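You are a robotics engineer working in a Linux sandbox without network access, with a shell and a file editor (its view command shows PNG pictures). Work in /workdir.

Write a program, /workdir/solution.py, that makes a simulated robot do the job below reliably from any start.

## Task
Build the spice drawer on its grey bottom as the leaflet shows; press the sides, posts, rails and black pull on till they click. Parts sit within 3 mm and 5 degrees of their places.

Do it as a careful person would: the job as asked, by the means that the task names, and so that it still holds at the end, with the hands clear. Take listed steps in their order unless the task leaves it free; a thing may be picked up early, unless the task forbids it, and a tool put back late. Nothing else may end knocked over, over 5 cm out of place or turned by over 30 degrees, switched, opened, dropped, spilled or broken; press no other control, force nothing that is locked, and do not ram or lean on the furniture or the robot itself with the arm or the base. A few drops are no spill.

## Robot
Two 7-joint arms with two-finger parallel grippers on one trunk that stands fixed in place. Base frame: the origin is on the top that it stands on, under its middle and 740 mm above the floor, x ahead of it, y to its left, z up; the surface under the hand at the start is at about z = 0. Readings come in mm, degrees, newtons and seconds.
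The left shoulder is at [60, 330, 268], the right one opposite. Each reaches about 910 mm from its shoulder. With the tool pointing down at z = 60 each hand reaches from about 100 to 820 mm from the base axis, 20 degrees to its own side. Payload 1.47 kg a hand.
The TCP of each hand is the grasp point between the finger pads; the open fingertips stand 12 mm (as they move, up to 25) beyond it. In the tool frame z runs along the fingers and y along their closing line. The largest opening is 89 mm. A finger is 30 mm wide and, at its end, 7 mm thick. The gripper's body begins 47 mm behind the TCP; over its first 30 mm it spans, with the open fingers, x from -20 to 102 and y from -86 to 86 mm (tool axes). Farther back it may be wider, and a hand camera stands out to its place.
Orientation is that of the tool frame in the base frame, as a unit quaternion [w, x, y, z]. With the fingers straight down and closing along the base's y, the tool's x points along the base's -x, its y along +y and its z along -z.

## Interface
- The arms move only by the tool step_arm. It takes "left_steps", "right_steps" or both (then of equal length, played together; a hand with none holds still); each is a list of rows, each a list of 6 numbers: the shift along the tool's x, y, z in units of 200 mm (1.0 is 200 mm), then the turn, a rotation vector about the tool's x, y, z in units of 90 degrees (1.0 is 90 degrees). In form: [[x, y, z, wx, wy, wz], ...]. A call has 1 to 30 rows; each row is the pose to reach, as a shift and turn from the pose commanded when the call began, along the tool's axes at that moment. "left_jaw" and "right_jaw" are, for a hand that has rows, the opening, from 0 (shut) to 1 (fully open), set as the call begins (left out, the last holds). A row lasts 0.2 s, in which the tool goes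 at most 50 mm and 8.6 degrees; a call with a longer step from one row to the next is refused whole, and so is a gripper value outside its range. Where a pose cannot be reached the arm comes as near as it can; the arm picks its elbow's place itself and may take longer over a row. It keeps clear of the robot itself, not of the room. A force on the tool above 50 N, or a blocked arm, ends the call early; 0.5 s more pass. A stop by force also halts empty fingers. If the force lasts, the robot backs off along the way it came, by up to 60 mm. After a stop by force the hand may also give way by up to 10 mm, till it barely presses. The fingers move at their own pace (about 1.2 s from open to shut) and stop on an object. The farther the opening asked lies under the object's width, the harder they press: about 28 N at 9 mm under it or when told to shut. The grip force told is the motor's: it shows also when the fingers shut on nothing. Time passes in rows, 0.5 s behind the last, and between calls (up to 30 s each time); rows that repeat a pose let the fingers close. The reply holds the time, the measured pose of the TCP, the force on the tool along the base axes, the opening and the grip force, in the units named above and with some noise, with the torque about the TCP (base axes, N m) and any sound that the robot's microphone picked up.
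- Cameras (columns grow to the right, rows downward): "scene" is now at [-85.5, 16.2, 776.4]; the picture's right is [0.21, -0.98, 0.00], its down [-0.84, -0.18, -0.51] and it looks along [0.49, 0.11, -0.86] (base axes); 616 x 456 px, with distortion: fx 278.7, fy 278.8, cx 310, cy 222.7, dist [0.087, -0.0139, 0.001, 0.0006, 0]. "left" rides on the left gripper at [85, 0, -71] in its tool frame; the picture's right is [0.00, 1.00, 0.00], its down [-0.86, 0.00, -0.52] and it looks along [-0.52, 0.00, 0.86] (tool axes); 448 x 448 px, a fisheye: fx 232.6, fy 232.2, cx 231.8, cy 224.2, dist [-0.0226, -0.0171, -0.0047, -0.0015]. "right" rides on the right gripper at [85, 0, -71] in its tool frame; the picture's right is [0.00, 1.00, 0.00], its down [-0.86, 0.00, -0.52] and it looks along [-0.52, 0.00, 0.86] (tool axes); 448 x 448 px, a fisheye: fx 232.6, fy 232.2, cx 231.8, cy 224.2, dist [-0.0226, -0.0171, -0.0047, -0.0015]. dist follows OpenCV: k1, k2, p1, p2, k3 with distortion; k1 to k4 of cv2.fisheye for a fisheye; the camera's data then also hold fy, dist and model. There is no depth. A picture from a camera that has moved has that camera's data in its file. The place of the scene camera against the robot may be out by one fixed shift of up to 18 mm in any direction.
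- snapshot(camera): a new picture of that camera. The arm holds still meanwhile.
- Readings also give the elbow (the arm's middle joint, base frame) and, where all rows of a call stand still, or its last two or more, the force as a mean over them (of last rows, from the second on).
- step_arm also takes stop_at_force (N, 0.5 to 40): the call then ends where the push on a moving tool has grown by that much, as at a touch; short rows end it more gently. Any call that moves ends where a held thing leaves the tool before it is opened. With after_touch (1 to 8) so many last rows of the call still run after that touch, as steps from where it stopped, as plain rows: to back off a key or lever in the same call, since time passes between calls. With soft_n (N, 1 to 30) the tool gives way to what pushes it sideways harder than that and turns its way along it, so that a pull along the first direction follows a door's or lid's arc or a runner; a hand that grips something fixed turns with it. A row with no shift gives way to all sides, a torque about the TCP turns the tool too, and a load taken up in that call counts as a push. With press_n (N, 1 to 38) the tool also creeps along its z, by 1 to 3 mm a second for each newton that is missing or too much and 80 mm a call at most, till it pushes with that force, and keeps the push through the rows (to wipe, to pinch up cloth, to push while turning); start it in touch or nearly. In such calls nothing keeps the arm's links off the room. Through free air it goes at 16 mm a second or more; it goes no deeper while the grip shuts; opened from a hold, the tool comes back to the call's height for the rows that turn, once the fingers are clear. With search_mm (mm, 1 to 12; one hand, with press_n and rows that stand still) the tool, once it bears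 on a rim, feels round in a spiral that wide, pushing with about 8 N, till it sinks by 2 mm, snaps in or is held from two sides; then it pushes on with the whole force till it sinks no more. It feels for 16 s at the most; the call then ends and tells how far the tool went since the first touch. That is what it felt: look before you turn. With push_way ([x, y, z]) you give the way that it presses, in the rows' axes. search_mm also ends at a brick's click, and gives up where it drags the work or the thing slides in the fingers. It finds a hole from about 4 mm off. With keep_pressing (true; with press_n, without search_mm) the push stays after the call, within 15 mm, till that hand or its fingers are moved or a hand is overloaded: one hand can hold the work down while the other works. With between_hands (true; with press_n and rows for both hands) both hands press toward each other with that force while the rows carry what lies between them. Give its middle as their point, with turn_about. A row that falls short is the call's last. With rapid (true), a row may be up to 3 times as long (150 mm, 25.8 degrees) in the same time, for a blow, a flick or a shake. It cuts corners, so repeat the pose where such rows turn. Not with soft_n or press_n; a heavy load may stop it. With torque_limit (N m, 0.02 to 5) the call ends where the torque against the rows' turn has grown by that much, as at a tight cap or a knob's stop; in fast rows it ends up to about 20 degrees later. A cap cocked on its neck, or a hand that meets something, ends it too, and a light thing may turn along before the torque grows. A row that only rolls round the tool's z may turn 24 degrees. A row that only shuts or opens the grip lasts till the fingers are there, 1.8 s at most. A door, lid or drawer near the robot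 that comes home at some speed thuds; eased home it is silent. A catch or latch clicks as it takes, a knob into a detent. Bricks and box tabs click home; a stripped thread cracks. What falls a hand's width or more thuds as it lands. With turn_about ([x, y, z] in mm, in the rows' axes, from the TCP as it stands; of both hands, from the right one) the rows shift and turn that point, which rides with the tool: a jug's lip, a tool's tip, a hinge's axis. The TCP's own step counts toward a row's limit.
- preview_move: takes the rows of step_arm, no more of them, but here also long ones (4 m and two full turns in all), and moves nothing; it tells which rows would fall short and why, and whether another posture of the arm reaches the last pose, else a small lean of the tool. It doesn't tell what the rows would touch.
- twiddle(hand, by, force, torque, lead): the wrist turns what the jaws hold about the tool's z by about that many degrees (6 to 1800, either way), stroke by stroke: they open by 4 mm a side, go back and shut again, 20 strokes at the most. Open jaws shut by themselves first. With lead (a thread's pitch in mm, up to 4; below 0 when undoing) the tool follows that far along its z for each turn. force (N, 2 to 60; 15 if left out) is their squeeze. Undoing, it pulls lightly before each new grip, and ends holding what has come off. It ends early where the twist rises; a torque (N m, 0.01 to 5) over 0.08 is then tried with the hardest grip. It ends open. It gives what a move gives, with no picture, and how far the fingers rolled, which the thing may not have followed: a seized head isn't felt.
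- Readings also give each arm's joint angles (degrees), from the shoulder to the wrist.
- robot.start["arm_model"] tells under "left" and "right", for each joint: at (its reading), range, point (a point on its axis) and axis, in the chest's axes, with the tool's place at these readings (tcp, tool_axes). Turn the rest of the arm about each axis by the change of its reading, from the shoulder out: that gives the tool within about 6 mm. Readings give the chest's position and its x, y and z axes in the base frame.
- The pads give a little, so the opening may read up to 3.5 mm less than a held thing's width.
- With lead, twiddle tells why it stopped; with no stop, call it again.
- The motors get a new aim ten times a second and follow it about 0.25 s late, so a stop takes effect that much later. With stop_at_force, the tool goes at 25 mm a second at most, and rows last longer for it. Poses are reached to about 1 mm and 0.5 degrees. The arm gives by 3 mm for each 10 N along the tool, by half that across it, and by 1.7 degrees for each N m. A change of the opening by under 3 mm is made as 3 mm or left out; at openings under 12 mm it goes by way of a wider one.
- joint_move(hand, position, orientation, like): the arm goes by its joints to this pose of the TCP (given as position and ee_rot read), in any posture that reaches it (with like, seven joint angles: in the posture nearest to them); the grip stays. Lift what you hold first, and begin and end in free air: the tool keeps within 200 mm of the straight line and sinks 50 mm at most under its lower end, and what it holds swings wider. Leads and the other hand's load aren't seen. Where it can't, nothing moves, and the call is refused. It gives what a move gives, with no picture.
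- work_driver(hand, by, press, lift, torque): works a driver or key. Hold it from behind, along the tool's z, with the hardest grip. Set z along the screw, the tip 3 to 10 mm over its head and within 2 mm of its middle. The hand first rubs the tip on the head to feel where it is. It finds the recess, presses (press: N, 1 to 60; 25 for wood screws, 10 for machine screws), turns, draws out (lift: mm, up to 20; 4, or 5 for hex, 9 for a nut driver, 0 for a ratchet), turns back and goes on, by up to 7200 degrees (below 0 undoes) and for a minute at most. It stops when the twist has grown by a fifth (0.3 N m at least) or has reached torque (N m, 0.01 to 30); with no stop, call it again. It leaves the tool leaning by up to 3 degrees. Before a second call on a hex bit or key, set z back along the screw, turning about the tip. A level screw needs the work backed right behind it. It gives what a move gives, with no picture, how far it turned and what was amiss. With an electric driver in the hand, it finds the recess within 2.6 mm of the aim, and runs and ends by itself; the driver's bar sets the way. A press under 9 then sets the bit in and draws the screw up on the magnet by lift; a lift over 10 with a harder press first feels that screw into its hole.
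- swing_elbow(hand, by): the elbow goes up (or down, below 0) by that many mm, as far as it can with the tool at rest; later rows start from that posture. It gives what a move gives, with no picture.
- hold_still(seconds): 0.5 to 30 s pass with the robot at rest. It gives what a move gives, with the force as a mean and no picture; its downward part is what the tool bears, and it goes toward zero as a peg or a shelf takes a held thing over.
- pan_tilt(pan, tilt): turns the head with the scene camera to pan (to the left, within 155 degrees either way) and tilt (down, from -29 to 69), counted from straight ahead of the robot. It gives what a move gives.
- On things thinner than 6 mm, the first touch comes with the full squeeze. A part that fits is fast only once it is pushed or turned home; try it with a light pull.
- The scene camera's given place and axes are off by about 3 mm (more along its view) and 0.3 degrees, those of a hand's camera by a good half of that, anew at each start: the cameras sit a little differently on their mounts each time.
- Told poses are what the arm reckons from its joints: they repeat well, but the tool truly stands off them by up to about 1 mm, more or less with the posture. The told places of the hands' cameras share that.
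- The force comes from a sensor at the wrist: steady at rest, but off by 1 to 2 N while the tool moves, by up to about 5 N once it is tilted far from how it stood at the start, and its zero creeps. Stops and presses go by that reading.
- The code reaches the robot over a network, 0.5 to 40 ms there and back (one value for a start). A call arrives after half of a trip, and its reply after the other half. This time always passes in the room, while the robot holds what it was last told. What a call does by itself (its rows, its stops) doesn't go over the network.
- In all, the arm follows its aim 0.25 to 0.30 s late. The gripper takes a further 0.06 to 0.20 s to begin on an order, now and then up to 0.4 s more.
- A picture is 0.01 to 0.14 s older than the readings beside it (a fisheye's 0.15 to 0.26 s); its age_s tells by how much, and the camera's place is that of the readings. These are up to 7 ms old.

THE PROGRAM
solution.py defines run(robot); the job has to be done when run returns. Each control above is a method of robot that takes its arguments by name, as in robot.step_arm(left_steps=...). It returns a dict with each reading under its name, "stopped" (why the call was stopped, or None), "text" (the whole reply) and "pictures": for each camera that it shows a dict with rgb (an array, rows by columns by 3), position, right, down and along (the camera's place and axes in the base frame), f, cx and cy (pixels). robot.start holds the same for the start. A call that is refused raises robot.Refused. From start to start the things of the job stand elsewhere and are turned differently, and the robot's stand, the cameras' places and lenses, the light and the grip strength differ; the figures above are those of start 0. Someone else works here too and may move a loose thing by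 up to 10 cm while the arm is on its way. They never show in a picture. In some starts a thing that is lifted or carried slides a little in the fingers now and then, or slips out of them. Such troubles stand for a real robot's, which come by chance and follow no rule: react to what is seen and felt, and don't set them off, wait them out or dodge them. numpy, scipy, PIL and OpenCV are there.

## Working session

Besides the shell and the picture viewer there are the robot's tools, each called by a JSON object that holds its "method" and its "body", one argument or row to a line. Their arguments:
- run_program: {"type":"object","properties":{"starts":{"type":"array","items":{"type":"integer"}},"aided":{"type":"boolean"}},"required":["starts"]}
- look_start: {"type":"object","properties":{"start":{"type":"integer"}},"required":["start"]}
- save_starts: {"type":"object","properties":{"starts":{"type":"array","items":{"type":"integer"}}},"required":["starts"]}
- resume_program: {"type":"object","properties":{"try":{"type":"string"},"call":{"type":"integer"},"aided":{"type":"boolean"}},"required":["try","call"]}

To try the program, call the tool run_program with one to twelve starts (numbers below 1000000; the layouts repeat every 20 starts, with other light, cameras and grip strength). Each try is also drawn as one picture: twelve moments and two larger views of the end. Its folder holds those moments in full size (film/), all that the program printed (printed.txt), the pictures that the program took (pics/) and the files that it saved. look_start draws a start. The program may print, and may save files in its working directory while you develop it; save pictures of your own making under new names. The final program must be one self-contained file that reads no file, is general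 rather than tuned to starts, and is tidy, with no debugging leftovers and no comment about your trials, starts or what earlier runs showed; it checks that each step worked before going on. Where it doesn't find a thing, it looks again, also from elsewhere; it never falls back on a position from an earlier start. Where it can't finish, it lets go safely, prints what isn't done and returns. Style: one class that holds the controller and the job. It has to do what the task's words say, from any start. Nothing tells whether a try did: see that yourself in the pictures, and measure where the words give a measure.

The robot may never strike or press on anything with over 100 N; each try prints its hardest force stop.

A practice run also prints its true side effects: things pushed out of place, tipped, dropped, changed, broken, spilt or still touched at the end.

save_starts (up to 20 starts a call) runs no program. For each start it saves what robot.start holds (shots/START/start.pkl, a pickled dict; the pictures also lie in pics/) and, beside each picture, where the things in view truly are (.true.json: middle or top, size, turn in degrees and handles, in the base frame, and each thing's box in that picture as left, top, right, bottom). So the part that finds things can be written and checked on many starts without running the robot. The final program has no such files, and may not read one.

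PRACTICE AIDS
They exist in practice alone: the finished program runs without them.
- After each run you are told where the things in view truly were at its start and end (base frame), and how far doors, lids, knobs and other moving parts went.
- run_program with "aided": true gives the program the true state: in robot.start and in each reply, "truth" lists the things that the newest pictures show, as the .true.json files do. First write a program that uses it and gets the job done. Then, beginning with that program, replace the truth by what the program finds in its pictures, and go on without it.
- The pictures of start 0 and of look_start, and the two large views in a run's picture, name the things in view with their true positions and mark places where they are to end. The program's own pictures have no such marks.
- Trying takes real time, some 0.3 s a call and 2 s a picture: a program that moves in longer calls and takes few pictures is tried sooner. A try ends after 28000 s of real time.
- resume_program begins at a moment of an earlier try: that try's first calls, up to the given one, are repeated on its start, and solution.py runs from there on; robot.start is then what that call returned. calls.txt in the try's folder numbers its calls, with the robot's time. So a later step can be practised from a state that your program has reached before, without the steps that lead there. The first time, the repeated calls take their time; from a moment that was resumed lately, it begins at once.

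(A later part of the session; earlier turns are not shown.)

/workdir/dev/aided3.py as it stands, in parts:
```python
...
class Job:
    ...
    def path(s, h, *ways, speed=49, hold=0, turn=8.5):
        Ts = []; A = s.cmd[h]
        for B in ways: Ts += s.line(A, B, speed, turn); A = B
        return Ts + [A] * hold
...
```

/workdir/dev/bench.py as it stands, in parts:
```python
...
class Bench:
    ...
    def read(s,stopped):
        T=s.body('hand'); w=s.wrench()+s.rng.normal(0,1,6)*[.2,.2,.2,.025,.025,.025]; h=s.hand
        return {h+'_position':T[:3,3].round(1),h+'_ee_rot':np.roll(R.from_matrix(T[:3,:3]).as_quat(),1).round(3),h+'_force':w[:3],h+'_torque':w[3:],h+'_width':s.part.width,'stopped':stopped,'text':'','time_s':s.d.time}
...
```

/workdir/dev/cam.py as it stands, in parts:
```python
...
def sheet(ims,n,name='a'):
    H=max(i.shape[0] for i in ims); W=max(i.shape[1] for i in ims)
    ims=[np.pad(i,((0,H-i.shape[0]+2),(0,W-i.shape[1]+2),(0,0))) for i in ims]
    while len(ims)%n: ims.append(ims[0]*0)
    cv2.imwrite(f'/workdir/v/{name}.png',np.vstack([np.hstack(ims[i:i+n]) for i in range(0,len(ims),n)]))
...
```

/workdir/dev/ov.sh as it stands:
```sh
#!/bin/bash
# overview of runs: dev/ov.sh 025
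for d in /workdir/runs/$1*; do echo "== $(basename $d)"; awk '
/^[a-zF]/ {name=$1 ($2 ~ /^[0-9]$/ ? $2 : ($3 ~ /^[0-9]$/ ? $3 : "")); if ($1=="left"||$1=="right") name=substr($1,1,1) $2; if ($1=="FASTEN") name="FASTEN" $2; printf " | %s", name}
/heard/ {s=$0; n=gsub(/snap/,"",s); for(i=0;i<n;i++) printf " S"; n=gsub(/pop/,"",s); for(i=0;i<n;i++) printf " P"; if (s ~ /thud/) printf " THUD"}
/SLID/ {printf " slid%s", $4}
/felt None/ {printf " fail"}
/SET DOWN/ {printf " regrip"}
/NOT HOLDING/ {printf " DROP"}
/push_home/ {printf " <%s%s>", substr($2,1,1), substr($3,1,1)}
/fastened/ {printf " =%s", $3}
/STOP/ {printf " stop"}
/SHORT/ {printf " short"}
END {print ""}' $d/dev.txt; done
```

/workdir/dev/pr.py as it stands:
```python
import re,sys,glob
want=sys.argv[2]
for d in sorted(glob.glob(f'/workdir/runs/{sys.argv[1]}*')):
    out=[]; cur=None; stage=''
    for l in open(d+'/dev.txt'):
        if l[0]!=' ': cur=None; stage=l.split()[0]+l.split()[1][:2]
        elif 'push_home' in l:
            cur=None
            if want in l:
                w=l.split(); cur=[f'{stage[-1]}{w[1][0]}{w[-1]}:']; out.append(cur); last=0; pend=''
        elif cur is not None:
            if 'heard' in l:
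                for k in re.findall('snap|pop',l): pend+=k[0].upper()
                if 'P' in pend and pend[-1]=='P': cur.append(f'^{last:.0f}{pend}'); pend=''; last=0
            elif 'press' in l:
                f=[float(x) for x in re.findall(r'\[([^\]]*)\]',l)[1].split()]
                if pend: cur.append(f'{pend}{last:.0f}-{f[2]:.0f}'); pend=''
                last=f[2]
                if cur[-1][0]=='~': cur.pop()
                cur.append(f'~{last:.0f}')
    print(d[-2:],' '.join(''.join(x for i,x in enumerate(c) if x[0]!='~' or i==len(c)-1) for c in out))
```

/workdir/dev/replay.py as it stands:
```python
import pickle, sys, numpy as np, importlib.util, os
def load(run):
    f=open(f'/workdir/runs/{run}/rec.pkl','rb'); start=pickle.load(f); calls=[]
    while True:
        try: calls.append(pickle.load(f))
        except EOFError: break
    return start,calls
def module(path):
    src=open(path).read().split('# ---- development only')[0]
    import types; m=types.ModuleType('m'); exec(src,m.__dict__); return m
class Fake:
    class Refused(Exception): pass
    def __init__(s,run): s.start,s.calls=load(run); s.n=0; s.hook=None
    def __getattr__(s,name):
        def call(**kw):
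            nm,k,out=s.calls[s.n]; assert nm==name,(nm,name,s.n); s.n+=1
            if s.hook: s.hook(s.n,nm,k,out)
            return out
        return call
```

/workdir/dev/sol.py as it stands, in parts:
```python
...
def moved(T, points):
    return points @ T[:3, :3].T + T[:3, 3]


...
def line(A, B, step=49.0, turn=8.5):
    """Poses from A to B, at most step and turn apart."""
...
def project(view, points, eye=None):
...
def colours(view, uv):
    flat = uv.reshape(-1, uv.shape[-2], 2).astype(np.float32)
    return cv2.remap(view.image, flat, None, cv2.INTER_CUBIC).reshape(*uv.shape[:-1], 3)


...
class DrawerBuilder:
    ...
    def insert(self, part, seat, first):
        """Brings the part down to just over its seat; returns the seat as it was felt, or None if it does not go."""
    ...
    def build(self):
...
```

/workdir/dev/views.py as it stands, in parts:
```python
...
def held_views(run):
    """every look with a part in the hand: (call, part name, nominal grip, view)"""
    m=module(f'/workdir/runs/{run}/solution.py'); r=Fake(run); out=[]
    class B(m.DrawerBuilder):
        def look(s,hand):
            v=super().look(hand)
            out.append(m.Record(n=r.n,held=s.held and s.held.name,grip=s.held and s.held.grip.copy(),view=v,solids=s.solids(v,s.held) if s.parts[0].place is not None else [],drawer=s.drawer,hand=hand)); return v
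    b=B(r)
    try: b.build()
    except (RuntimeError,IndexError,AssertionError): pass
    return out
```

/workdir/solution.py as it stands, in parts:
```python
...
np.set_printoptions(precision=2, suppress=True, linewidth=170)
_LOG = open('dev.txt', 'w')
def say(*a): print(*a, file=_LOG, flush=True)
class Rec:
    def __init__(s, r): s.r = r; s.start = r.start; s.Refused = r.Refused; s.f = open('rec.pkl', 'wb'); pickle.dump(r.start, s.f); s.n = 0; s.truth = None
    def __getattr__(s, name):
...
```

{"method": "run_program", "body": {
  "starts": [53,54,55,56,57,58,59,60,61,62],
  "aided": true
}}

```text
start 53: the program ran to its end; ended at 728 s after 685 calls; force stops 0; side effects: none; picture: runs/027_start53/film.png
truly, at the start (base frame, mm): drawer back middle [305.0, -332.0, 43.0], turned 0.0 degrees; oak drawer front middle [305.0, 449.0, 71.0], turned 180.0 degrees; oak divider middle [305.0, 252.0, 38.0], turned 0.0 degrees; oak divider middle [305.0, 292.0, 38.0], turned 0.0 degrees; oak divider middle [305.0, 332.0, 38.0], turned 0.0 degrees; walnut divider middle [305.0, -212.0, 38.0], turned 0.0 degrees; walnut divider middle [305.0, -252.0, 38.0], turned 0.0 degrees; walnut divider middle [305.0, -292.0, 38.0], turned 0.0 degrees; left drawer side middle [305.0, 210.0, 50.0], turned -90.0 degrees; right drawer side middle [305.0, -170.0, 50.0], turned -90.0 degrees; rail post middle [395.0, 385.0, 39.0], turned -90.0 degrees; rail post middle [440.0, 385.0, 39.0], turned -90.0 degrees; rail post middle [355.0, -385.0, 39.0], turned -90.0 degrees; rail post middle [410.0, -385.0, 39.0], turned -90.0 degrees; gallery rail middle [255.0, 383.0, 34.0], turned -90.0 degrees; gallery rail middle [255.0, -432.0, 34.0], turned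 -90.0 degrees
truly, at the end (base frame, mm): drawer back middle [441.0, 20.0, 59.0], turned -90.0 degrees; oak drawer front middle [192.0, 21.0, 74.0], turned -90.0 degrees; oak divider middle [322.0, -39.0, 54.0], turned 0.0 degrees; oak divider middle [323.0, 20.0, 54.0], turned 0.0 degrees; oak divider middle [323.0, 78.0, 54.0], turned 0.0 degrees; walnut divider middle [379.0, 20.0, 54.0], turned -90.0 degrees; walnut divider middle [323.0, 20.0, 54.0], turned -90.0 degrees; walnut divider middle [266.0, 20.0, 54.0], turned -90.0 degrees; left drawer side middle [323.0, 144.0, 54.0], turned -90.0 degrees; right drawer side middle [323.0, -104.0, 54.0], turned -90.0 degrees; rail post middle [238.0, 144.0, 99.0], turned -91.0 degrees; rail post middle [408.0, 144.0, 99.0], turned -90.0 degrees; rail post middle [238.0, -104.0, 99.0], turned -90.0 degrees; rail post middle [408.0, -104.0, 99.0], turned -90.0 degrees; gallery rail middle [323.0, 144.0, 118.0], turned -90.0 degrees; gallery rail middle [323.0, -104.0, 118.0], turned -90.0 degrees
The drawer is built.

start 54: the program ran to its end; ended at 664 s after 602 calls; force stops 0; side effects: none; picture: runs/027_start54/film.png
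truly, at the start (base frame, mm): drawer back middle [305.0, -182.0, 43.0], turned 0.0 degrees; oak drawer front middle [305.0, 599.0, 71.0], turned 180.0 degrees; oak divider middle [305.0, 402.0, 38.0], turned 0.0 degrees; oak divider middle [305.0, 442.0, 38.0], turned 0.0 degrees; oak divider middle [305.0, 482.0, 38.0], turned 0.0 degrees; walnut divider middle [305.0, -62.0, 38.0], turned 0.0 degrees; walnut divider middle [305.0, -102.0, 38.0], turned 0.0 degrees; walnut divider middle [305.0, -142.0, 38.0], turned 0.0 degrees; left drawer side middle [305.0, 360.0, 50.0], turned -90.0 degrees; right drawer side middle [305.0, -20.0, 50.0], turned -90.0 degrees; rail post middle [395.0, 535.0, 39.0], turned -90.0 degrees; rail post middle [440.0, 535.0, 39.0], turned -90.0 degrees; rail post middle [355.0, -235.0, 39.0], turned -90.0 degrees; rail post middle [410.0, -235.0, 39.0], turned -90.0 degrees; gallery rail middle [255.0, 533.0, 34.0], turned -90.0 degrees; gallery rail middle [255.0, -282.0, 34.0], turned -90.0 degrees
truly, at the end (base frame, mm): drawer back middle [441.0, 170.0, 59.0], turned -90.0 degrees; oak drawer front middle [192.0, 170.0, 74.0], turned -90.0 degrees; oak divider middle [322.0, 111.0, 54.0], turned 0.0 degrees; oak divider middle [322.0, 170.0, 54.0], turned 0.0 degrees; oak divider middle [322.0, 228.0, 54.0], turned 0.0 degrees; walnut divider middle [379.0, 170.0, 54.0], turned -90.0 degrees; walnut divider middle [322.0, 170.0, 54.0], turned -90.0 degrees; walnut divider middle [266.0, 170.0, 54.0], turned -90.0 degrees; left drawer side middle [323.0, 294.0, 54.0], turned -90.0 degrees; right drawer side middle [323.0, 46.0, 54.0], turned -90.0 degrees; rail post middle [408.0, 294.0, 99.0], turned -90.0 degrees;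 rail post middle [238.0, 46.0, 99.0], turned -89.0 degrees; rail post middle [408.0, 46.0, 99.0], turned -90.0 degrees; gallery rail middle [323.0, 294.0, 118.0], turned -90.0 degrees; gallery rail middle [323.0, 46.0, 118.0], turned -90.0 degrees; edge pull middle [176.0, 170.0, 119.0], turned -90.0 degrees
The drawer is built.

start 55: the program ran to its end; ended at 226 s after 189 calls; force stops 0; side effects: none; picture: runs/027_start55/film.png
truly, at the start (base frame, mm): drawer back middle [305.0, -182.0, 43.0], turned 0.0 degrees; oak drawer front middle [305.0, 599.0, 71.0], turned 180.0 degrees; oak divider middle [305.0, 402.0, 38.0], turned 0.0 degrees; oak divider middle [305.0, 442.0, 38.0], turned 0.0 degrees; oak divider middle [305.0, 482.0, 38.0], turned 0.0 degrees; walnut divider middle [305.0, -62.0, 38.0], turned 0.0 degrees; walnut divider middle [305.0, -102.0, 38.0], turned 0.0 degrees; walnut divider middle [305.0, -142.0, 38.0], turned 0.0 degrees; left drawer side middle [305.0, 360.0, 50.0], turned -90.0 degrees; right drawer side middle [305.0, -20.0, 50.0], turned -90.0 degrees; rail post middle [395.0, 535.0, 39.0], turned -90.0 degrees; rail post middle [440.0, 535.0, 39.0], turned -90.0 degrees; rail post middle [355.0, -235.0, 39.0], turned -90.0 degrees; rail post middle [410.0, -235.0, 39.0], turned -90.0 degrees; gallery rail middle [255.0, 533.0, 34.0], turned -90.0 degrees; gallery rail middle [255.0, -282.0, 34.0], turned -90.0 degrees
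truly, at the end (base frame, mm): drawer back middle [441.0, 170.0, 59.0], turned -90.0 degrees; oak drawer front middle [192.0, 170.0, 74.0], turned -90.0 degrees; oak divider middle [322.0, 112.0, 54.0], turned 0.0 degrees; oak divider middle [304.0, 442.0, 38.0], turned 0.0 degrees; oak divider middle [305.0, 482.0, 38.0], turned 0.0 degrees; walnut divider middle [305.0, -62.0, 38.0], turned 0.0 degrees; walnut divider middle [305.0, -102.0, 38.0], turned 0.0 degrees; walnut divider middle [305.0, -142.0, 38.0], turned 0.0 degrees; left drawer side middle [323.0, 294.0, 54.0], turned -90.0 degrees; right drawer side middle [323.0, 46.0, 54.0], turned -90.0 degrees; rail post middle [395.0, 535.0, 39.0], turned -90.0 degrees; rail post middle [440.0, 535.0, 39.0], turned -90.0 degrees; rail post middle [355.0, -235.0, 39.0], turned -90.0 degrees; rail post middle [410.0, -235.0, 39.0], turned -90.0 degrees; gallery rail middle [255.0, 533.0, 34.0], turned -90.0 degrees; gallery rail middle [255.0, -282.0, 34.0], turned -90.0 degrees
Stopped: lost.
Not done: oak divider 2, oak divider 3, walnut divider 1, walnut divider 2, walnut divider 3, post 1, post 2, post 3, post 4, left rail, right rail, pull

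start 56: the program ran to its end; ended at 730 s after 678 calls; force stops 0; side effects: none; picture: runs/027_start56/film.png
truly, at the start (base frame, mm): drawer back middle [355.0, -232.0, 43.0], turned 0.0 degrees; oak drawer front middle [355.0, 549.0, 71.0], turned 180.0 degrees; oak divider middle [355.0, 352.0, 38.0], turned 0.0 degrees; oak divider middle [355.0, 392.0, 38.0], turned 0.0 degrees; oak divider middle [355.0, 432.0, 38.0], turned 0.0 degrees; walnut divider middle [355.0, -112.0, 38.0], turned 0.0 degrees; walnut divider middle [355.0, -152.0, 38.0], turned 0.0 degrees; walnut divider middle [355.0, -192.0, 38.0], turned 0.0 degrees; left drawer side middle [355.0, 310.0, 50.0], turned -90.0 degrees; right drawer side middle [355.0, -70.0, 50.0], turned -90.0 degrees; rail post middle [445.0, 485.0, 39.0], turned -90.0 degrees; rail post middle [490.0, 485.0, 39.0], turned -90.0 degrees; rail post middle [405.0, -285.0, 39.0], turned -90.0 degrees; rail post middle [460.0, -285.0, 39.0], turned -90.0 degrees; gallery rail middle [305.0, 483.0, 34.0], turned -90.0 degrees; gallery rail middle [305.0, -332.0, 34.0], turned -90.0 degrees
truly, at the end (base frame, mm): drawer back middle [491.0, 120.0, 59.0], turned -90.0 degrees; oak drawer front middle [242.0, 120.0, 74.0], turned -90.0 degrees; oak divider middle [372.0, 61.0, 54.0], turned 0.0 degrees; oak divider middle [373.0, 120.0, 54.0], turned 0.0 degrees; oak divider middle [373.0, 178.0, 54.0], turned 0.0 degrees; walnut divider middle [429.0, 119.0, 54.0], turned -90.0 degrees; walnut divider middle [372.0, 120.0, 54.0], turned -90.0 degrees; walnut divider middle [316.0, 120.0, 54.0], turned -90.0 degrees; left drawer side middle [373.0, 244.0, 54.0], turned -90.0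 degrees; right drawer side middle [373.0, -4.0, 54.0], turned -90.0 degrees; rail post middle [458.0, 244.0, 99.0], turned -90.0 degrees; rail post middle [288.0, -4.0, 99.0], turned -91.0 degrees; rail post middle [458.0, -4.0, 99.0], turned -90.0 degrees; gallery rail middle [373.0, 244.0, 118.0], turned -90.0 degrees; gallery rail middle [373.0, -4.0, 118.0], turned -90.0 degrees; edge pull middle [226.0, 120.0, 119.0], turned -90.0 degrees
The drawer is built.

start 57: the program ran to its end; ended at 572 s after 537 calls; force stops 0; side effects: none; picture: runs/027_start57/film.png
truly, at the start (base frame, mm): drawer back middle [305.0, -282.0, 43.0], turned 0.0 degrees; oak drawer front middle [305.0, 499.0, 71.0], turned 180.0 degrees; oak divider middle [305.0, 302.0, 38.0], turned 0.0 degrees; oak divider middle [305.0, 342.0, 38.0], turned 0.0 degrees; oak divider middle [305.0, 382.0, 38.0], turned 0.0 degrees; walnut divider middle [305.0, -162.0, 38.0], turned 0.0 degrees; walnut divider middle [305.0, -202.0, 38.0], turned 0.0 degrees; walnut divider middle [305.0, -242.0, 38.0], turned 0.0 degrees; left drawer side middle [305.0, 260.0, 50.0], turned -90.0 degrees; right drawer side middle [305.0, -120.0, 50.0], turned -90.0 degrees; rail post middle [395.0, 435.0, 39.0], turned -90.0 degrees; rail post middle [440.0, 435.0, 39.0], turned -90.0 degrees; rail post middle [355.0, -335.0, 39.0], turned -90.0 degrees; rail post middle [410.0, -335.0, 39.0], turned -90.0 degrees; gallery rail middle [255.0, 433.0, 34.0], turned -90.0 degrees; gallery rail middle [255.0, -382.0, 34.0], turned -90.0 degrees
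truly, at the end (base frame, mm): drawer back middle [441.0, 69.0, 59.0], turned -90.0 degrees; oak drawer front middle [192.0, 70.0, 74.0], turned -90.0 degrees; oak divider middle [323.0, 11.0, 54.0], turned 0.0 degrees; oak divider middle [323.0, 69.0, 54.0], turned 0.0 degrees; oak divider middle [323.0, 128.0, 54.0], turned 0.0 degrees; walnut divider middle [379.0, 69.0, 54.0], turned -90.0 degrees; walnut divider middle [322.0, 69.0, 54.0], turned -90.0 degrees; walnut divider middle [267.0, 70.0, 54.0], turned -90.0 degrees; left drawer side middle [323.0, 194.0, 54.0], turned -90.0 degrees; right drawer side middle [323.0, -54.0, 54.0], turned -90.0 degrees; rail post middle [238.0, 194.0, 99.0], turned -90.0 degrees; rail post middle [389.0, 139.0, 50.0], turned 50.0 degrees; rail post middle [238.0, -54.0, 99.0], turned -90.0 degrees; rail post middle [408.0, -54.0, 99.0], turned -103.0 degrees; gallery rail middle [255.0, 433.0, 34.0], turned -90.0 degrees; gallery rail middle [255.0, -382.0, 34.0], turned -90.0 degrees
Stopped: lost.
Not done: post 4, left rail, right rail, pull

start 58: the program ran to its end; ended at 645 s after 584 calls; force stops 0; side effects: none; picture: runs/027_start58/film.png
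truly, at the start (base frame, mm): drawer back middle [355.0, -282.0, 43.0], turned 0.0 degrees; oak drawer front middle [355.0, 499.0, 71.0], turned -180.0 degrees; oak divider middle [355.0, 302.0, 38.0], turned 0.0 degrees; oak divider middle [355.0, 342.0, 38.0], turned 0.0 degrees; oak divider middle [355.0, 382.0, 38.0], turned 0.0 degrees; walnut divider middle [355.0, -162.0, 38.0], turned 0.0 degrees; walnut divider middle [355.0, -202.0, 38.0], turned 0.0 degrees; walnut divider middle [355.0, -242.0, 38.0], turned 0.0 degrees; left drawer side middle [355.0, 260.0, 50.0], turned -90.0 degrees; right drawer side middle [355.0, -120.0, 50.0], turned -90.0 degrees; rail post middle [445.0, 435.0, 39.0], turned -90.0 degrees; rail post middle [490.0, 435.0, 39.0], turned -90.0 degrees; rail post middle [405.0, -335.0, 39.0], turned -90.0 degrees; rail post middle [460.0, -335.0, 39.0], turned -90.0 degrees; gallery rail middle [305.0, 433.0, 34.0], turned -90.0 degrees; gallery rail middle [305.0, -382.0, 34.0], turned -90.0 degrees
truly, at the end (base frame, mm): drawer back middle [491.0, 71.0, 59.0], turned -90.0 degrees; oak drawer front middle [242.0, 70.0, 74.0], turned -90.0 degrees; oak divider middle [372.0, 12.0, 54.0], turned 0.0 degrees; oak divider middle [373.0, 70.0, 54.0], turned 0.0 degrees; oak divider middle [373.0, 129.0, 54.0], turned 0.0 degrees; walnut divider middle [429.0, 71.0, 54.0], turned -90.0 degrees; walnut divider middle [372.0, 70.0, 54.0], turned -90.0 degrees; walnut divider middle [316.0, 70.0, 54.0], turned -90.0 degrees; left drawer side middle [373.0, 194.0, 54.0], turned -90.0 degrees; right drawer side middle [373.0, -54.0, 54.0], turned -90.0 degrees; rail post middle [288.0, 194.0, 99.0], turned -90.0 degrees; rail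 post middle [458.0, 194.0, 99.0], turned -90.0 degrees; rail post middle [288.0, -54.0, 99.0], turned -89.0 degrees; rail post middle [458.0, -54.0, 99.0], turned -90.0 degrees; gallery rail middle [373.0, 194.0, 118.0], turned -90.0 degrees; gallery rail middle [304.0, -358.0, 22.0], turned 91.0 degrees
Stopped: lost.
Not done: right rail, pull

start 59: the program ran to its end; ended at 712 s after 658 calls; force stops 0; side effects: none; picture: runs/027_start59/film.png
truly, at the start (base frame, mm): drawer back middle [355.0, -332.0, 43.0], turned 0.0 degrees; oak drawer front middle [355.0, 449.0, 71.0], turned -180.0 degrees; oak divider middle [355.0, 252.0, 38.0], turned 0.0 degrees; oak divider middle [355.0, 292.0, 38.0], turned 0.0 degrees; oak divider middle [355.0, 332.0, 38.0], turned 0.0 degrees; walnut divider middle [355.0, -212.0, 38.0], turned 0.0 degrees; walnut divider middle [355.0, -252.0, 38.0], turned 0.0 degrees; walnut divider middle [355.0, -292.0, 38.0], turned 0.0 degrees; left drawer side middle [355.0, 210.0, 50.0], turned -90.0 degrees; right drawer side middle [355.0, -170.0, 50.0], turned -90.0 degrees; rail post middle [445.0, 385.0, 39.0], turned -90.0 degrees; rail post middle [490.0, 385.0, 39.0], turned -90.0 degrees; rail post middle [405.0, -385.0, 39.0], turned -90.0 degrees; rail post middle [460.0, -385.0, 39.0], turned -90.0 degrees; gallery rail middle [305.0, 383.0, 34.0], turned -90.0 degrees; gallery rail middle [305.0, -432.0, 34.0], turned -90.0 degrees
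truly, at the end (base frame, mm): drawer back middle [491.0, 20.0, 59.0], turned -90.0 degrees; oak drawer front middle [242.0, 21.0, 74.0], turned -90.0 degrees; oak divider middle [373.0, -38.0, 54.0], turned 0.0 degrees; oak divider middle [373.0, 21.0, 54.0], turned 0.0 degrees; oak divider middle [373.0, 79.0, 54.0], turned 0.0 degrees; walnut divider middle [429.0, 20.0, 54.0], turned -90.0 degrees; walnut divider middle [373.0, 20.0, 54.0], turned -90.0 degrees; walnut divider middle [316.0, 21.0, 54.0], turned -90.0 degrees; left drawer side middle [373.0, 144.0, 54.0], turned -90.0 degrees; right drawer side middle [373.0, -104.0, 54.0], turned -90.0 degrees; rail post middle [288.0, 144.0, 99.0], turned -100.0 degrees; rail post middle [458.0, 144.0, 99.0], turned -90.0 degrees; rail post middle [288.0, -104.0, 99.0], turned -90.0 degrees; rail post middle [458.0, -104.0, 99.0], turned -90.0 degrees; gallery rail middle [373.0, 144.0, 118.0], turned -90.0 degrees; gallery rail middle [373.0, -104.0, 118.0], turned -90.0 degrees
The drawer is built.

start 60: the program ran to its end; ended at 801 s after 725 calls; force stops 0; side effects: none; picture: runs/027_start60/film.png
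truly, at the start (base frame, mm): drawer back middle [355.0, -232.0, 43.0], turned 0.0 degrees; oak drawer front middle [355.0, 549.0, 71.0], turned 180.0 degrees; oak divider middle [355.0, 352.0, 38.0], turned 0.0 degrees; oak divider middle [355.0, 392.0, 38.0], turned 0.0 degrees; oak divider middle [355.0, 432.0, 38.0], turned 0.0 degrees; walnut divider middle [355.0, -112.0, 38.0], turned 0.0 degrees; walnut divider middle [355.0, -152.0, 38.0], turned 0.0 degrees; walnut divider middle [355.0, -192.0, 38.0], turned 0.0 degrees; left drawer side middle [355.0, 310.0, 50.0], turned -90.0 degrees; right drawer side middle [355.0, -70.0, 50.0], turned -90.0 degrees; rail post middle [445.0, 485.0, 39.0], turned -90.0 degrees; rail post middle [490.0, 485.0, 39.0], turned -90.0 degrees; rail post middle [405.0, -285.0, 39.0], turned -90.0 degrees; rail post middle [460.0, -285.0, 39.0], turned -90.0 degrees; gallery rail middle [305.0, 483.0, 34.0], turned -90.0 degrees; gallery rail middle [305.0, -332.0, 34.0], turned -90.0 degrees
truly, at the end (base frame, mm): drawer back middle [491.0, 120.0, 59.0], turned -90.0 degrees; oak drawer front middle [242.0, 120.0, 74.0], turned -90.0 degrees; oak divider middle [373.0, 61.0, 54.0], turned 0.0 degrees; oak divider middle [373.0, 120.0, 54.0], turned 0.0 degrees; oak divider middle [373.0, 178.0, 54.0], turned 0.0 degrees; walnut divider middle [429.0, 119.0, 54.0], turned -90.0 degrees; walnut divider middle [373.0, 119.0, 54.0], turned -90.0 degrees; walnut divider middle [317.0, 119.0, 54.0], turned -90.0 degrees; left drawer side middle [373.0, 244.0, 54.0], turned -90.0 degrees; right drawer side middle [373.0, -4.0, 54.0], turned -90.0 degrees; rail post middle [458.0, 244.0, 99.0], turned -90.0 degrees;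 rail post middle [288.0, -4.0, 99.0], turned -90.0 degrees; rail post middle [458.0, -4.0, 99.0], turned -90.0 degrees; gallery rail middle [373.0, 244.0, 118.0], turned -90.0 degrees; gallery rail middle [373.0, -4.0, 118.0], turned -90.0 degrees; edge pull middle [226.0, 120.0, 119.0], turned -90.0 degrees
The drawer is built.

start 61: the program ran to its end; ended at 712 s after 670 calls; force stops 0; side effects: none; picture: runs/027_start61/film.png
truly, at the start (base frame, mm): drawer back middle [355.0, -232.0, 43.0], turned 0.0 degrees; oak drawer front middle [355.0, 549.0, 71.0], turned -180.0 degrees; oak divider middle [355.0, 352.0, 38.0], turned 0.0 degrees; oak divider middle [355.0, 392.0, 38.0], turned 0.0 degrees; oak divider middle [355.0, 432.0, 38.0], turned 0.0 degrees; walnut divider middle [355.0, -112.0, 38.0], turned 0.0 degrees; walnut divider middle [355.0, -152.0, 38.0], turned 0.0 degrees; walnut divider middle [355.0, -192.0, 38.0], turned 0.0 degrees; left drawer side middle [355.0, 310.0, 50.0], turned -90.0 degrees; right drawer side middle [355.0, -70.0, 50.0], turned -90.0 degrees; rail post middle [445.0, 485.0, 39.0], turned -90.0 degrees; rail post middle [490.0, 485.0, 39.0], turned -90.0 degrees; rail post middle [405.0, -285.0, 39.0], turned -90.0 degrees; rail post middle [460.0, -285.0, 39.0], turned -90.0 degrees; gallery rail middle [305.0, 483.0, 34.0], turned -90.0 degrees; gallery rail middle [305.0, -332.0, 34.0], turned -90.0 degrees
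truly, at the end (base frame, mm): drawer back middle [491.0, 120.0, 59.0], turned -90.0 degrees; oak drawer front middle [242.0, 120.0, 74.0], turned -90.0 degrees; oak divider middle [373.0, 62.0, 54.0], turned 0.0 degrees; oak divider middle [373.0, 120.0, 54.0], turned 0.0 degrees; oak divider middle [373.0, 179.0, 54.0], turned 0.0 degrees; walnut divider middle [429.0, 120.0, 54.0], turned -90.0 degrees; walnut divider middle [373.0, 121.0, 54.0], turned -90.0 degrees; walnut divider middle [316.0, 120.0, 54.0], turned -90.0 degrees; left drawer side middle [373.0, 244.0, 54.0], turned -90.0 degrees; right drawer side middle [373.0, -4.0, 54.0], turned -90.0 degrees; rail post middle [458.0, 244.0, 99.0], turned -90.0 degrees; rail post middle [288.0, -4.0, 99.0], turned -104.0 degrees; rail post middle [458.0, -4.0, 99.0], turned -90.0 degrees; gallery rail middle [373.0, 244.0, 118.0], turned -90.0 degrees; gallery rail middle [373.0, -4.0, 118.0], turned -90.0 degrees; edge pull middle [226.0, 120.0, 119.0], turned -90.0 degrees
The drawer is built.

start 62: the program ran to its end; ended at 778 s after 700 calls; force stops 0; side effects: none; picture: runs/027_start62/film.png
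truly, at the start (base frame, mm): drawer back middle [305.0, -182.0, 43.0], turned 0.0 degrees; oak drawer front middle [305.0, 599.0, 71.0], turned 180.0 degrees; oak divider middle [305.0, 402.0, 38.0], turned 0.0 degrees; oak divider middle [305.0, 442.0, 38.0], turned 0.0 degrees; oak divider middle [305.0, 482.0, 38.0], turned 0.0 degrees; walnut divider middle [305.0, -62.0, 38.0], turned 0.0 degrees; walnut divider middle [305.0, -102.0, 38.0], turned 0.0 degrees; walnut divider middle [305.0, -142.0, 38.0], turned 0.0 degrees; left drawer side middle [305.0, 360.0, 50.0], turned -90.0 degrees; right drawer side middle [305.0, -20.0, 50.0], turned -90.0 degrees; rail post middle [395.0, 535.0, 39.0], turned -90.0 degrees; rail post middle [440.0, 535.0, 39.0], turned -90.0 degrees; rail post middle [355.0, -235.0, 39.0], turned -90.0 degrees; rail post middle [410.0, -235.0, 39.0], turned -90.0 degrees; gallery rail middle [255.0, 533.0, 34.0], turned -90.0 degrees; gallery rail middle [255.0, -282.0, 34.0], turned -90.0 degrees
truly, at the end (base frame, mm): drawer back middle [441.0, 170.0, 59.0], turned -90.0 degrees; oak drawer front middle [192.0, 170.0, 74.0], turned -90.0 degrees; oak divider middle [323.0, 112.0, 54.0], turned 0.0 degrees; oak divider middle [323.0, 170.0, 54.0], turned 0.0 degrees; oak divider middle [323.0, 229.0, 54.0], turned 0.0 degrees; walnut divider middle [379.0, 171.0, 54.0], turned -90.0 degrees; walnut divider middle [323.0, 170.0, 54.0], turned -90.0 degrees; walnut divider middle [266.0, 170.0, 54.0], turned -90.0 degrees; left drawer side middle [323.0, 294.0, 54.0], turned -90.0 degrees; right drawer side middle [323.0, 46.0, 54.0], turned -90.0 degrees; rail post middle [408.0, 294.0, 99.0], turned -90.0 degrees;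 rail post middle [238.0, 46.0, 99.0], turned -90.0 degrees; rail post middle [408.0, 46.0, 99.0], turned -90.0 degrees; gallery rail middle [323.0, 294.0, 118.0], turned -90.0 degrees; gallery rail middle [323.0, 46.0, 118.0], turned -90.0 degrees; edge pull middle [176.0, 170.0, 119.0], turned -90.0 degrees
The drawer is built.
```

```bash
cd /workdir; dev/ov.sh 027; python dev/pr.py 027 side; grep -h survey runs/027*/dev.txt | cut -c1-250
```

```text
== 027_start53
 | lside S | rside S | FASTEN2 =2 | back P S | front P | oak1 | oak2 fail | oak3 | walnut1 P S P | walnut2 | walnut3 | post1 S P S | post2 S | post3 S | post4 S | FASTEN4 <ls> S P S <rs> S =6 | lrail <lr> S | rrail <rr> S | pull P <p(> S | FASTEN8 <ls> S =9
== 027_start54
 | lside S | rside S | FASTEN2 =2 | back P S P S | front P S P | oak1 | oak2 | oak3 | walnut1 | walnut2 | walnut3 | post1 P S | post2 S | post3 S | post4 S | FASTEN4 <ls> S <rs> S =6 | lrail S | rrail S | pull <p(> S | FASTEN9 =9
== 027_start55
 | lside slid6.7 S | rside S | FASTEN2 =2 | back P S | front P S P S | oak1 | oak2 stop DROP
== 027_start56
 | lside S | rside S | FASTEN2 =2 | back P S P S | front P P | oak1 | oak2 fail | oak3 | walnut1 | walnut2 | walnut3 | post1 S P S | post2 S | post3 S | post4 S | FASTEN4 <ls> S <rs> S =6 | lrail S | rrail <rr> S | pull S P | FASTEN8 <ls> S =9
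== 027_start57
 | lside S | rside S | FASTEN2 =2 | back P S | front | oak1 | oak2 | oak3 slid3.9 | walnut1 slid7.3 P fail P | walnut2 | walnut3 | post1 S | post2 S | post3 S | post4 stop DROP
== 027_start58
 | lside S | rside S | FASTEN2 =2 | back P S P S P | front slid5.0 P S P | oak1 | oak2 | oak3 | walnut1 slid5.5 | walnut2 | walnut3 | post1 S | post2 S | post3 S | post4 S | FASTEN4 <ls> S <rs> S =6 | lrail S | rrail stop DROP
== 027_start59
 | lside S | rside <rs> S | FASTEN2 =2 | back P S P S | front P S P | oak1 | oak2 | oak3 | walnut1 | walnut2 | walnut3 slid16.2 | post1 S | post2 S | post3 S | post4 S | FASTEN5 <ls> S P S =6 | lrail <lr> S | rrail S | pull P S | FASTEN8 <ls> S =9
== 027_start60
 | lside S | rside S P fail slid9.0 S | FASTEN2 =2 | back P S | front slid4.7 P | oak1 slid13.7 fail slid3.3 | oak2 | oak3 | walnut1 slid5.8 | walnut2 slid7.4 P | walnut3 | post1 S | post2 S | post3 S | post4 S | FASTEN4 <ls> S <rs> S =6 | lrail S | rrail <rr> S | pull P <p(> S | FASTEN8 <ls> S P S =9
== 027_start61
 | lside S | rside S | FASTEN2 =2 | back P S P S | front | oak1 | oak2 | oak3 | walnut1 slid6.4 P S P P S | walnut2 | walnut3 | post1 P S | post2 S | post3 S | post4 S S | FASTEN5 <ls> <rs> S P S =6 | lrail S | rrail S | pull <p(> <p(> S | FASTEN9 =9
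== 027_start62
 | lside S | rside S P S | FASTEN2 =2 | back P S | front | oak1 | oak2 fail | oak3 | walnut1 slid7.4 P | walnut2 | walnut3 | post1 P S S | post2 P S | post3 S | post4 S | FASTEN4 <ls> S <rs> S =6 | lrail S | rrail S | pull P <p(> <p(> S | FASTEN8 <ls> <rs> S =9
53 4l0:S3-12^12PS8-15~15 4r0:S11-15~15 8l0:S10-12~12
54 4l0:S6-13~13 4r0:S4-12~12
55 
56 4l0:S5-13~13 4r0:S4-12~12 8l0:S0-2~2
57 
58 4l0:S9-15~15 4r0:S10-15~15
59 ir0:S13-16~16 5l0:S4-13^13PS9-14~14 8l0:S11-12~12
60 4l0:S10-13~13 4r0:S7-14~14 8l0:S10-14^14PS6-12~12
61 5l0:~12 5r0:S11-15^15PS10-13~13
62 4l0:S3-12~12 4r0:S4-10~10 8l0:~16 8r0:S10-13~13
   survey #186 [('oak divider', [322.0, 112.0, 54.0], 0.0, 0), ('oak divider', [304.0, 442.0, 38.0], 0.0, 0), ('oak divider', [305.0, 482.0, 38.0], 0.0, 0)]
   survey #188 [('oak divider', [322.0, 112.0, 54.0], 0.0, 0), ('oak divider', [304.0, 442.0, 38.0], 0.0, 0), ('oak divider', [305.0, 482.0, 38.0], 0.0, 0)]
   survey #534 [('rail post', [238.0, 194.0, 99.0], -90.0, 0), ('rail post', [389.0, 139.0, 50.0], 50.0, 159), ('rail post', [238.0, -54.0, 99.0], -90.0, 0), ('rail post', [408.0, -54.0, 99.0], -103.0, 0)]
   survey #536 [('rail post', [238.0, 194.0, 99.0], -90.0, 0), ('rail post', [389.0, 139.0, 50.0], 50.0, 159), ('rail post', [238.0, -54.0, 99.0], -90.0, 0), ('rail post', [408.0, -54.0, 99.0], -103.0, 0)]
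   survey #581 [('gallery rail', [373.0, 194.0, 118.0], -90.0, 0), ('gallery rail', [304.0, -358.0, 22.0], 91.0, 180)]
   survey #583 [('gallery rail', [373.0, 194.0, 118.0], -90.0, 0), ('gallery rail', [304.0, -358.0, 22.0], 91.0, 180)]
```

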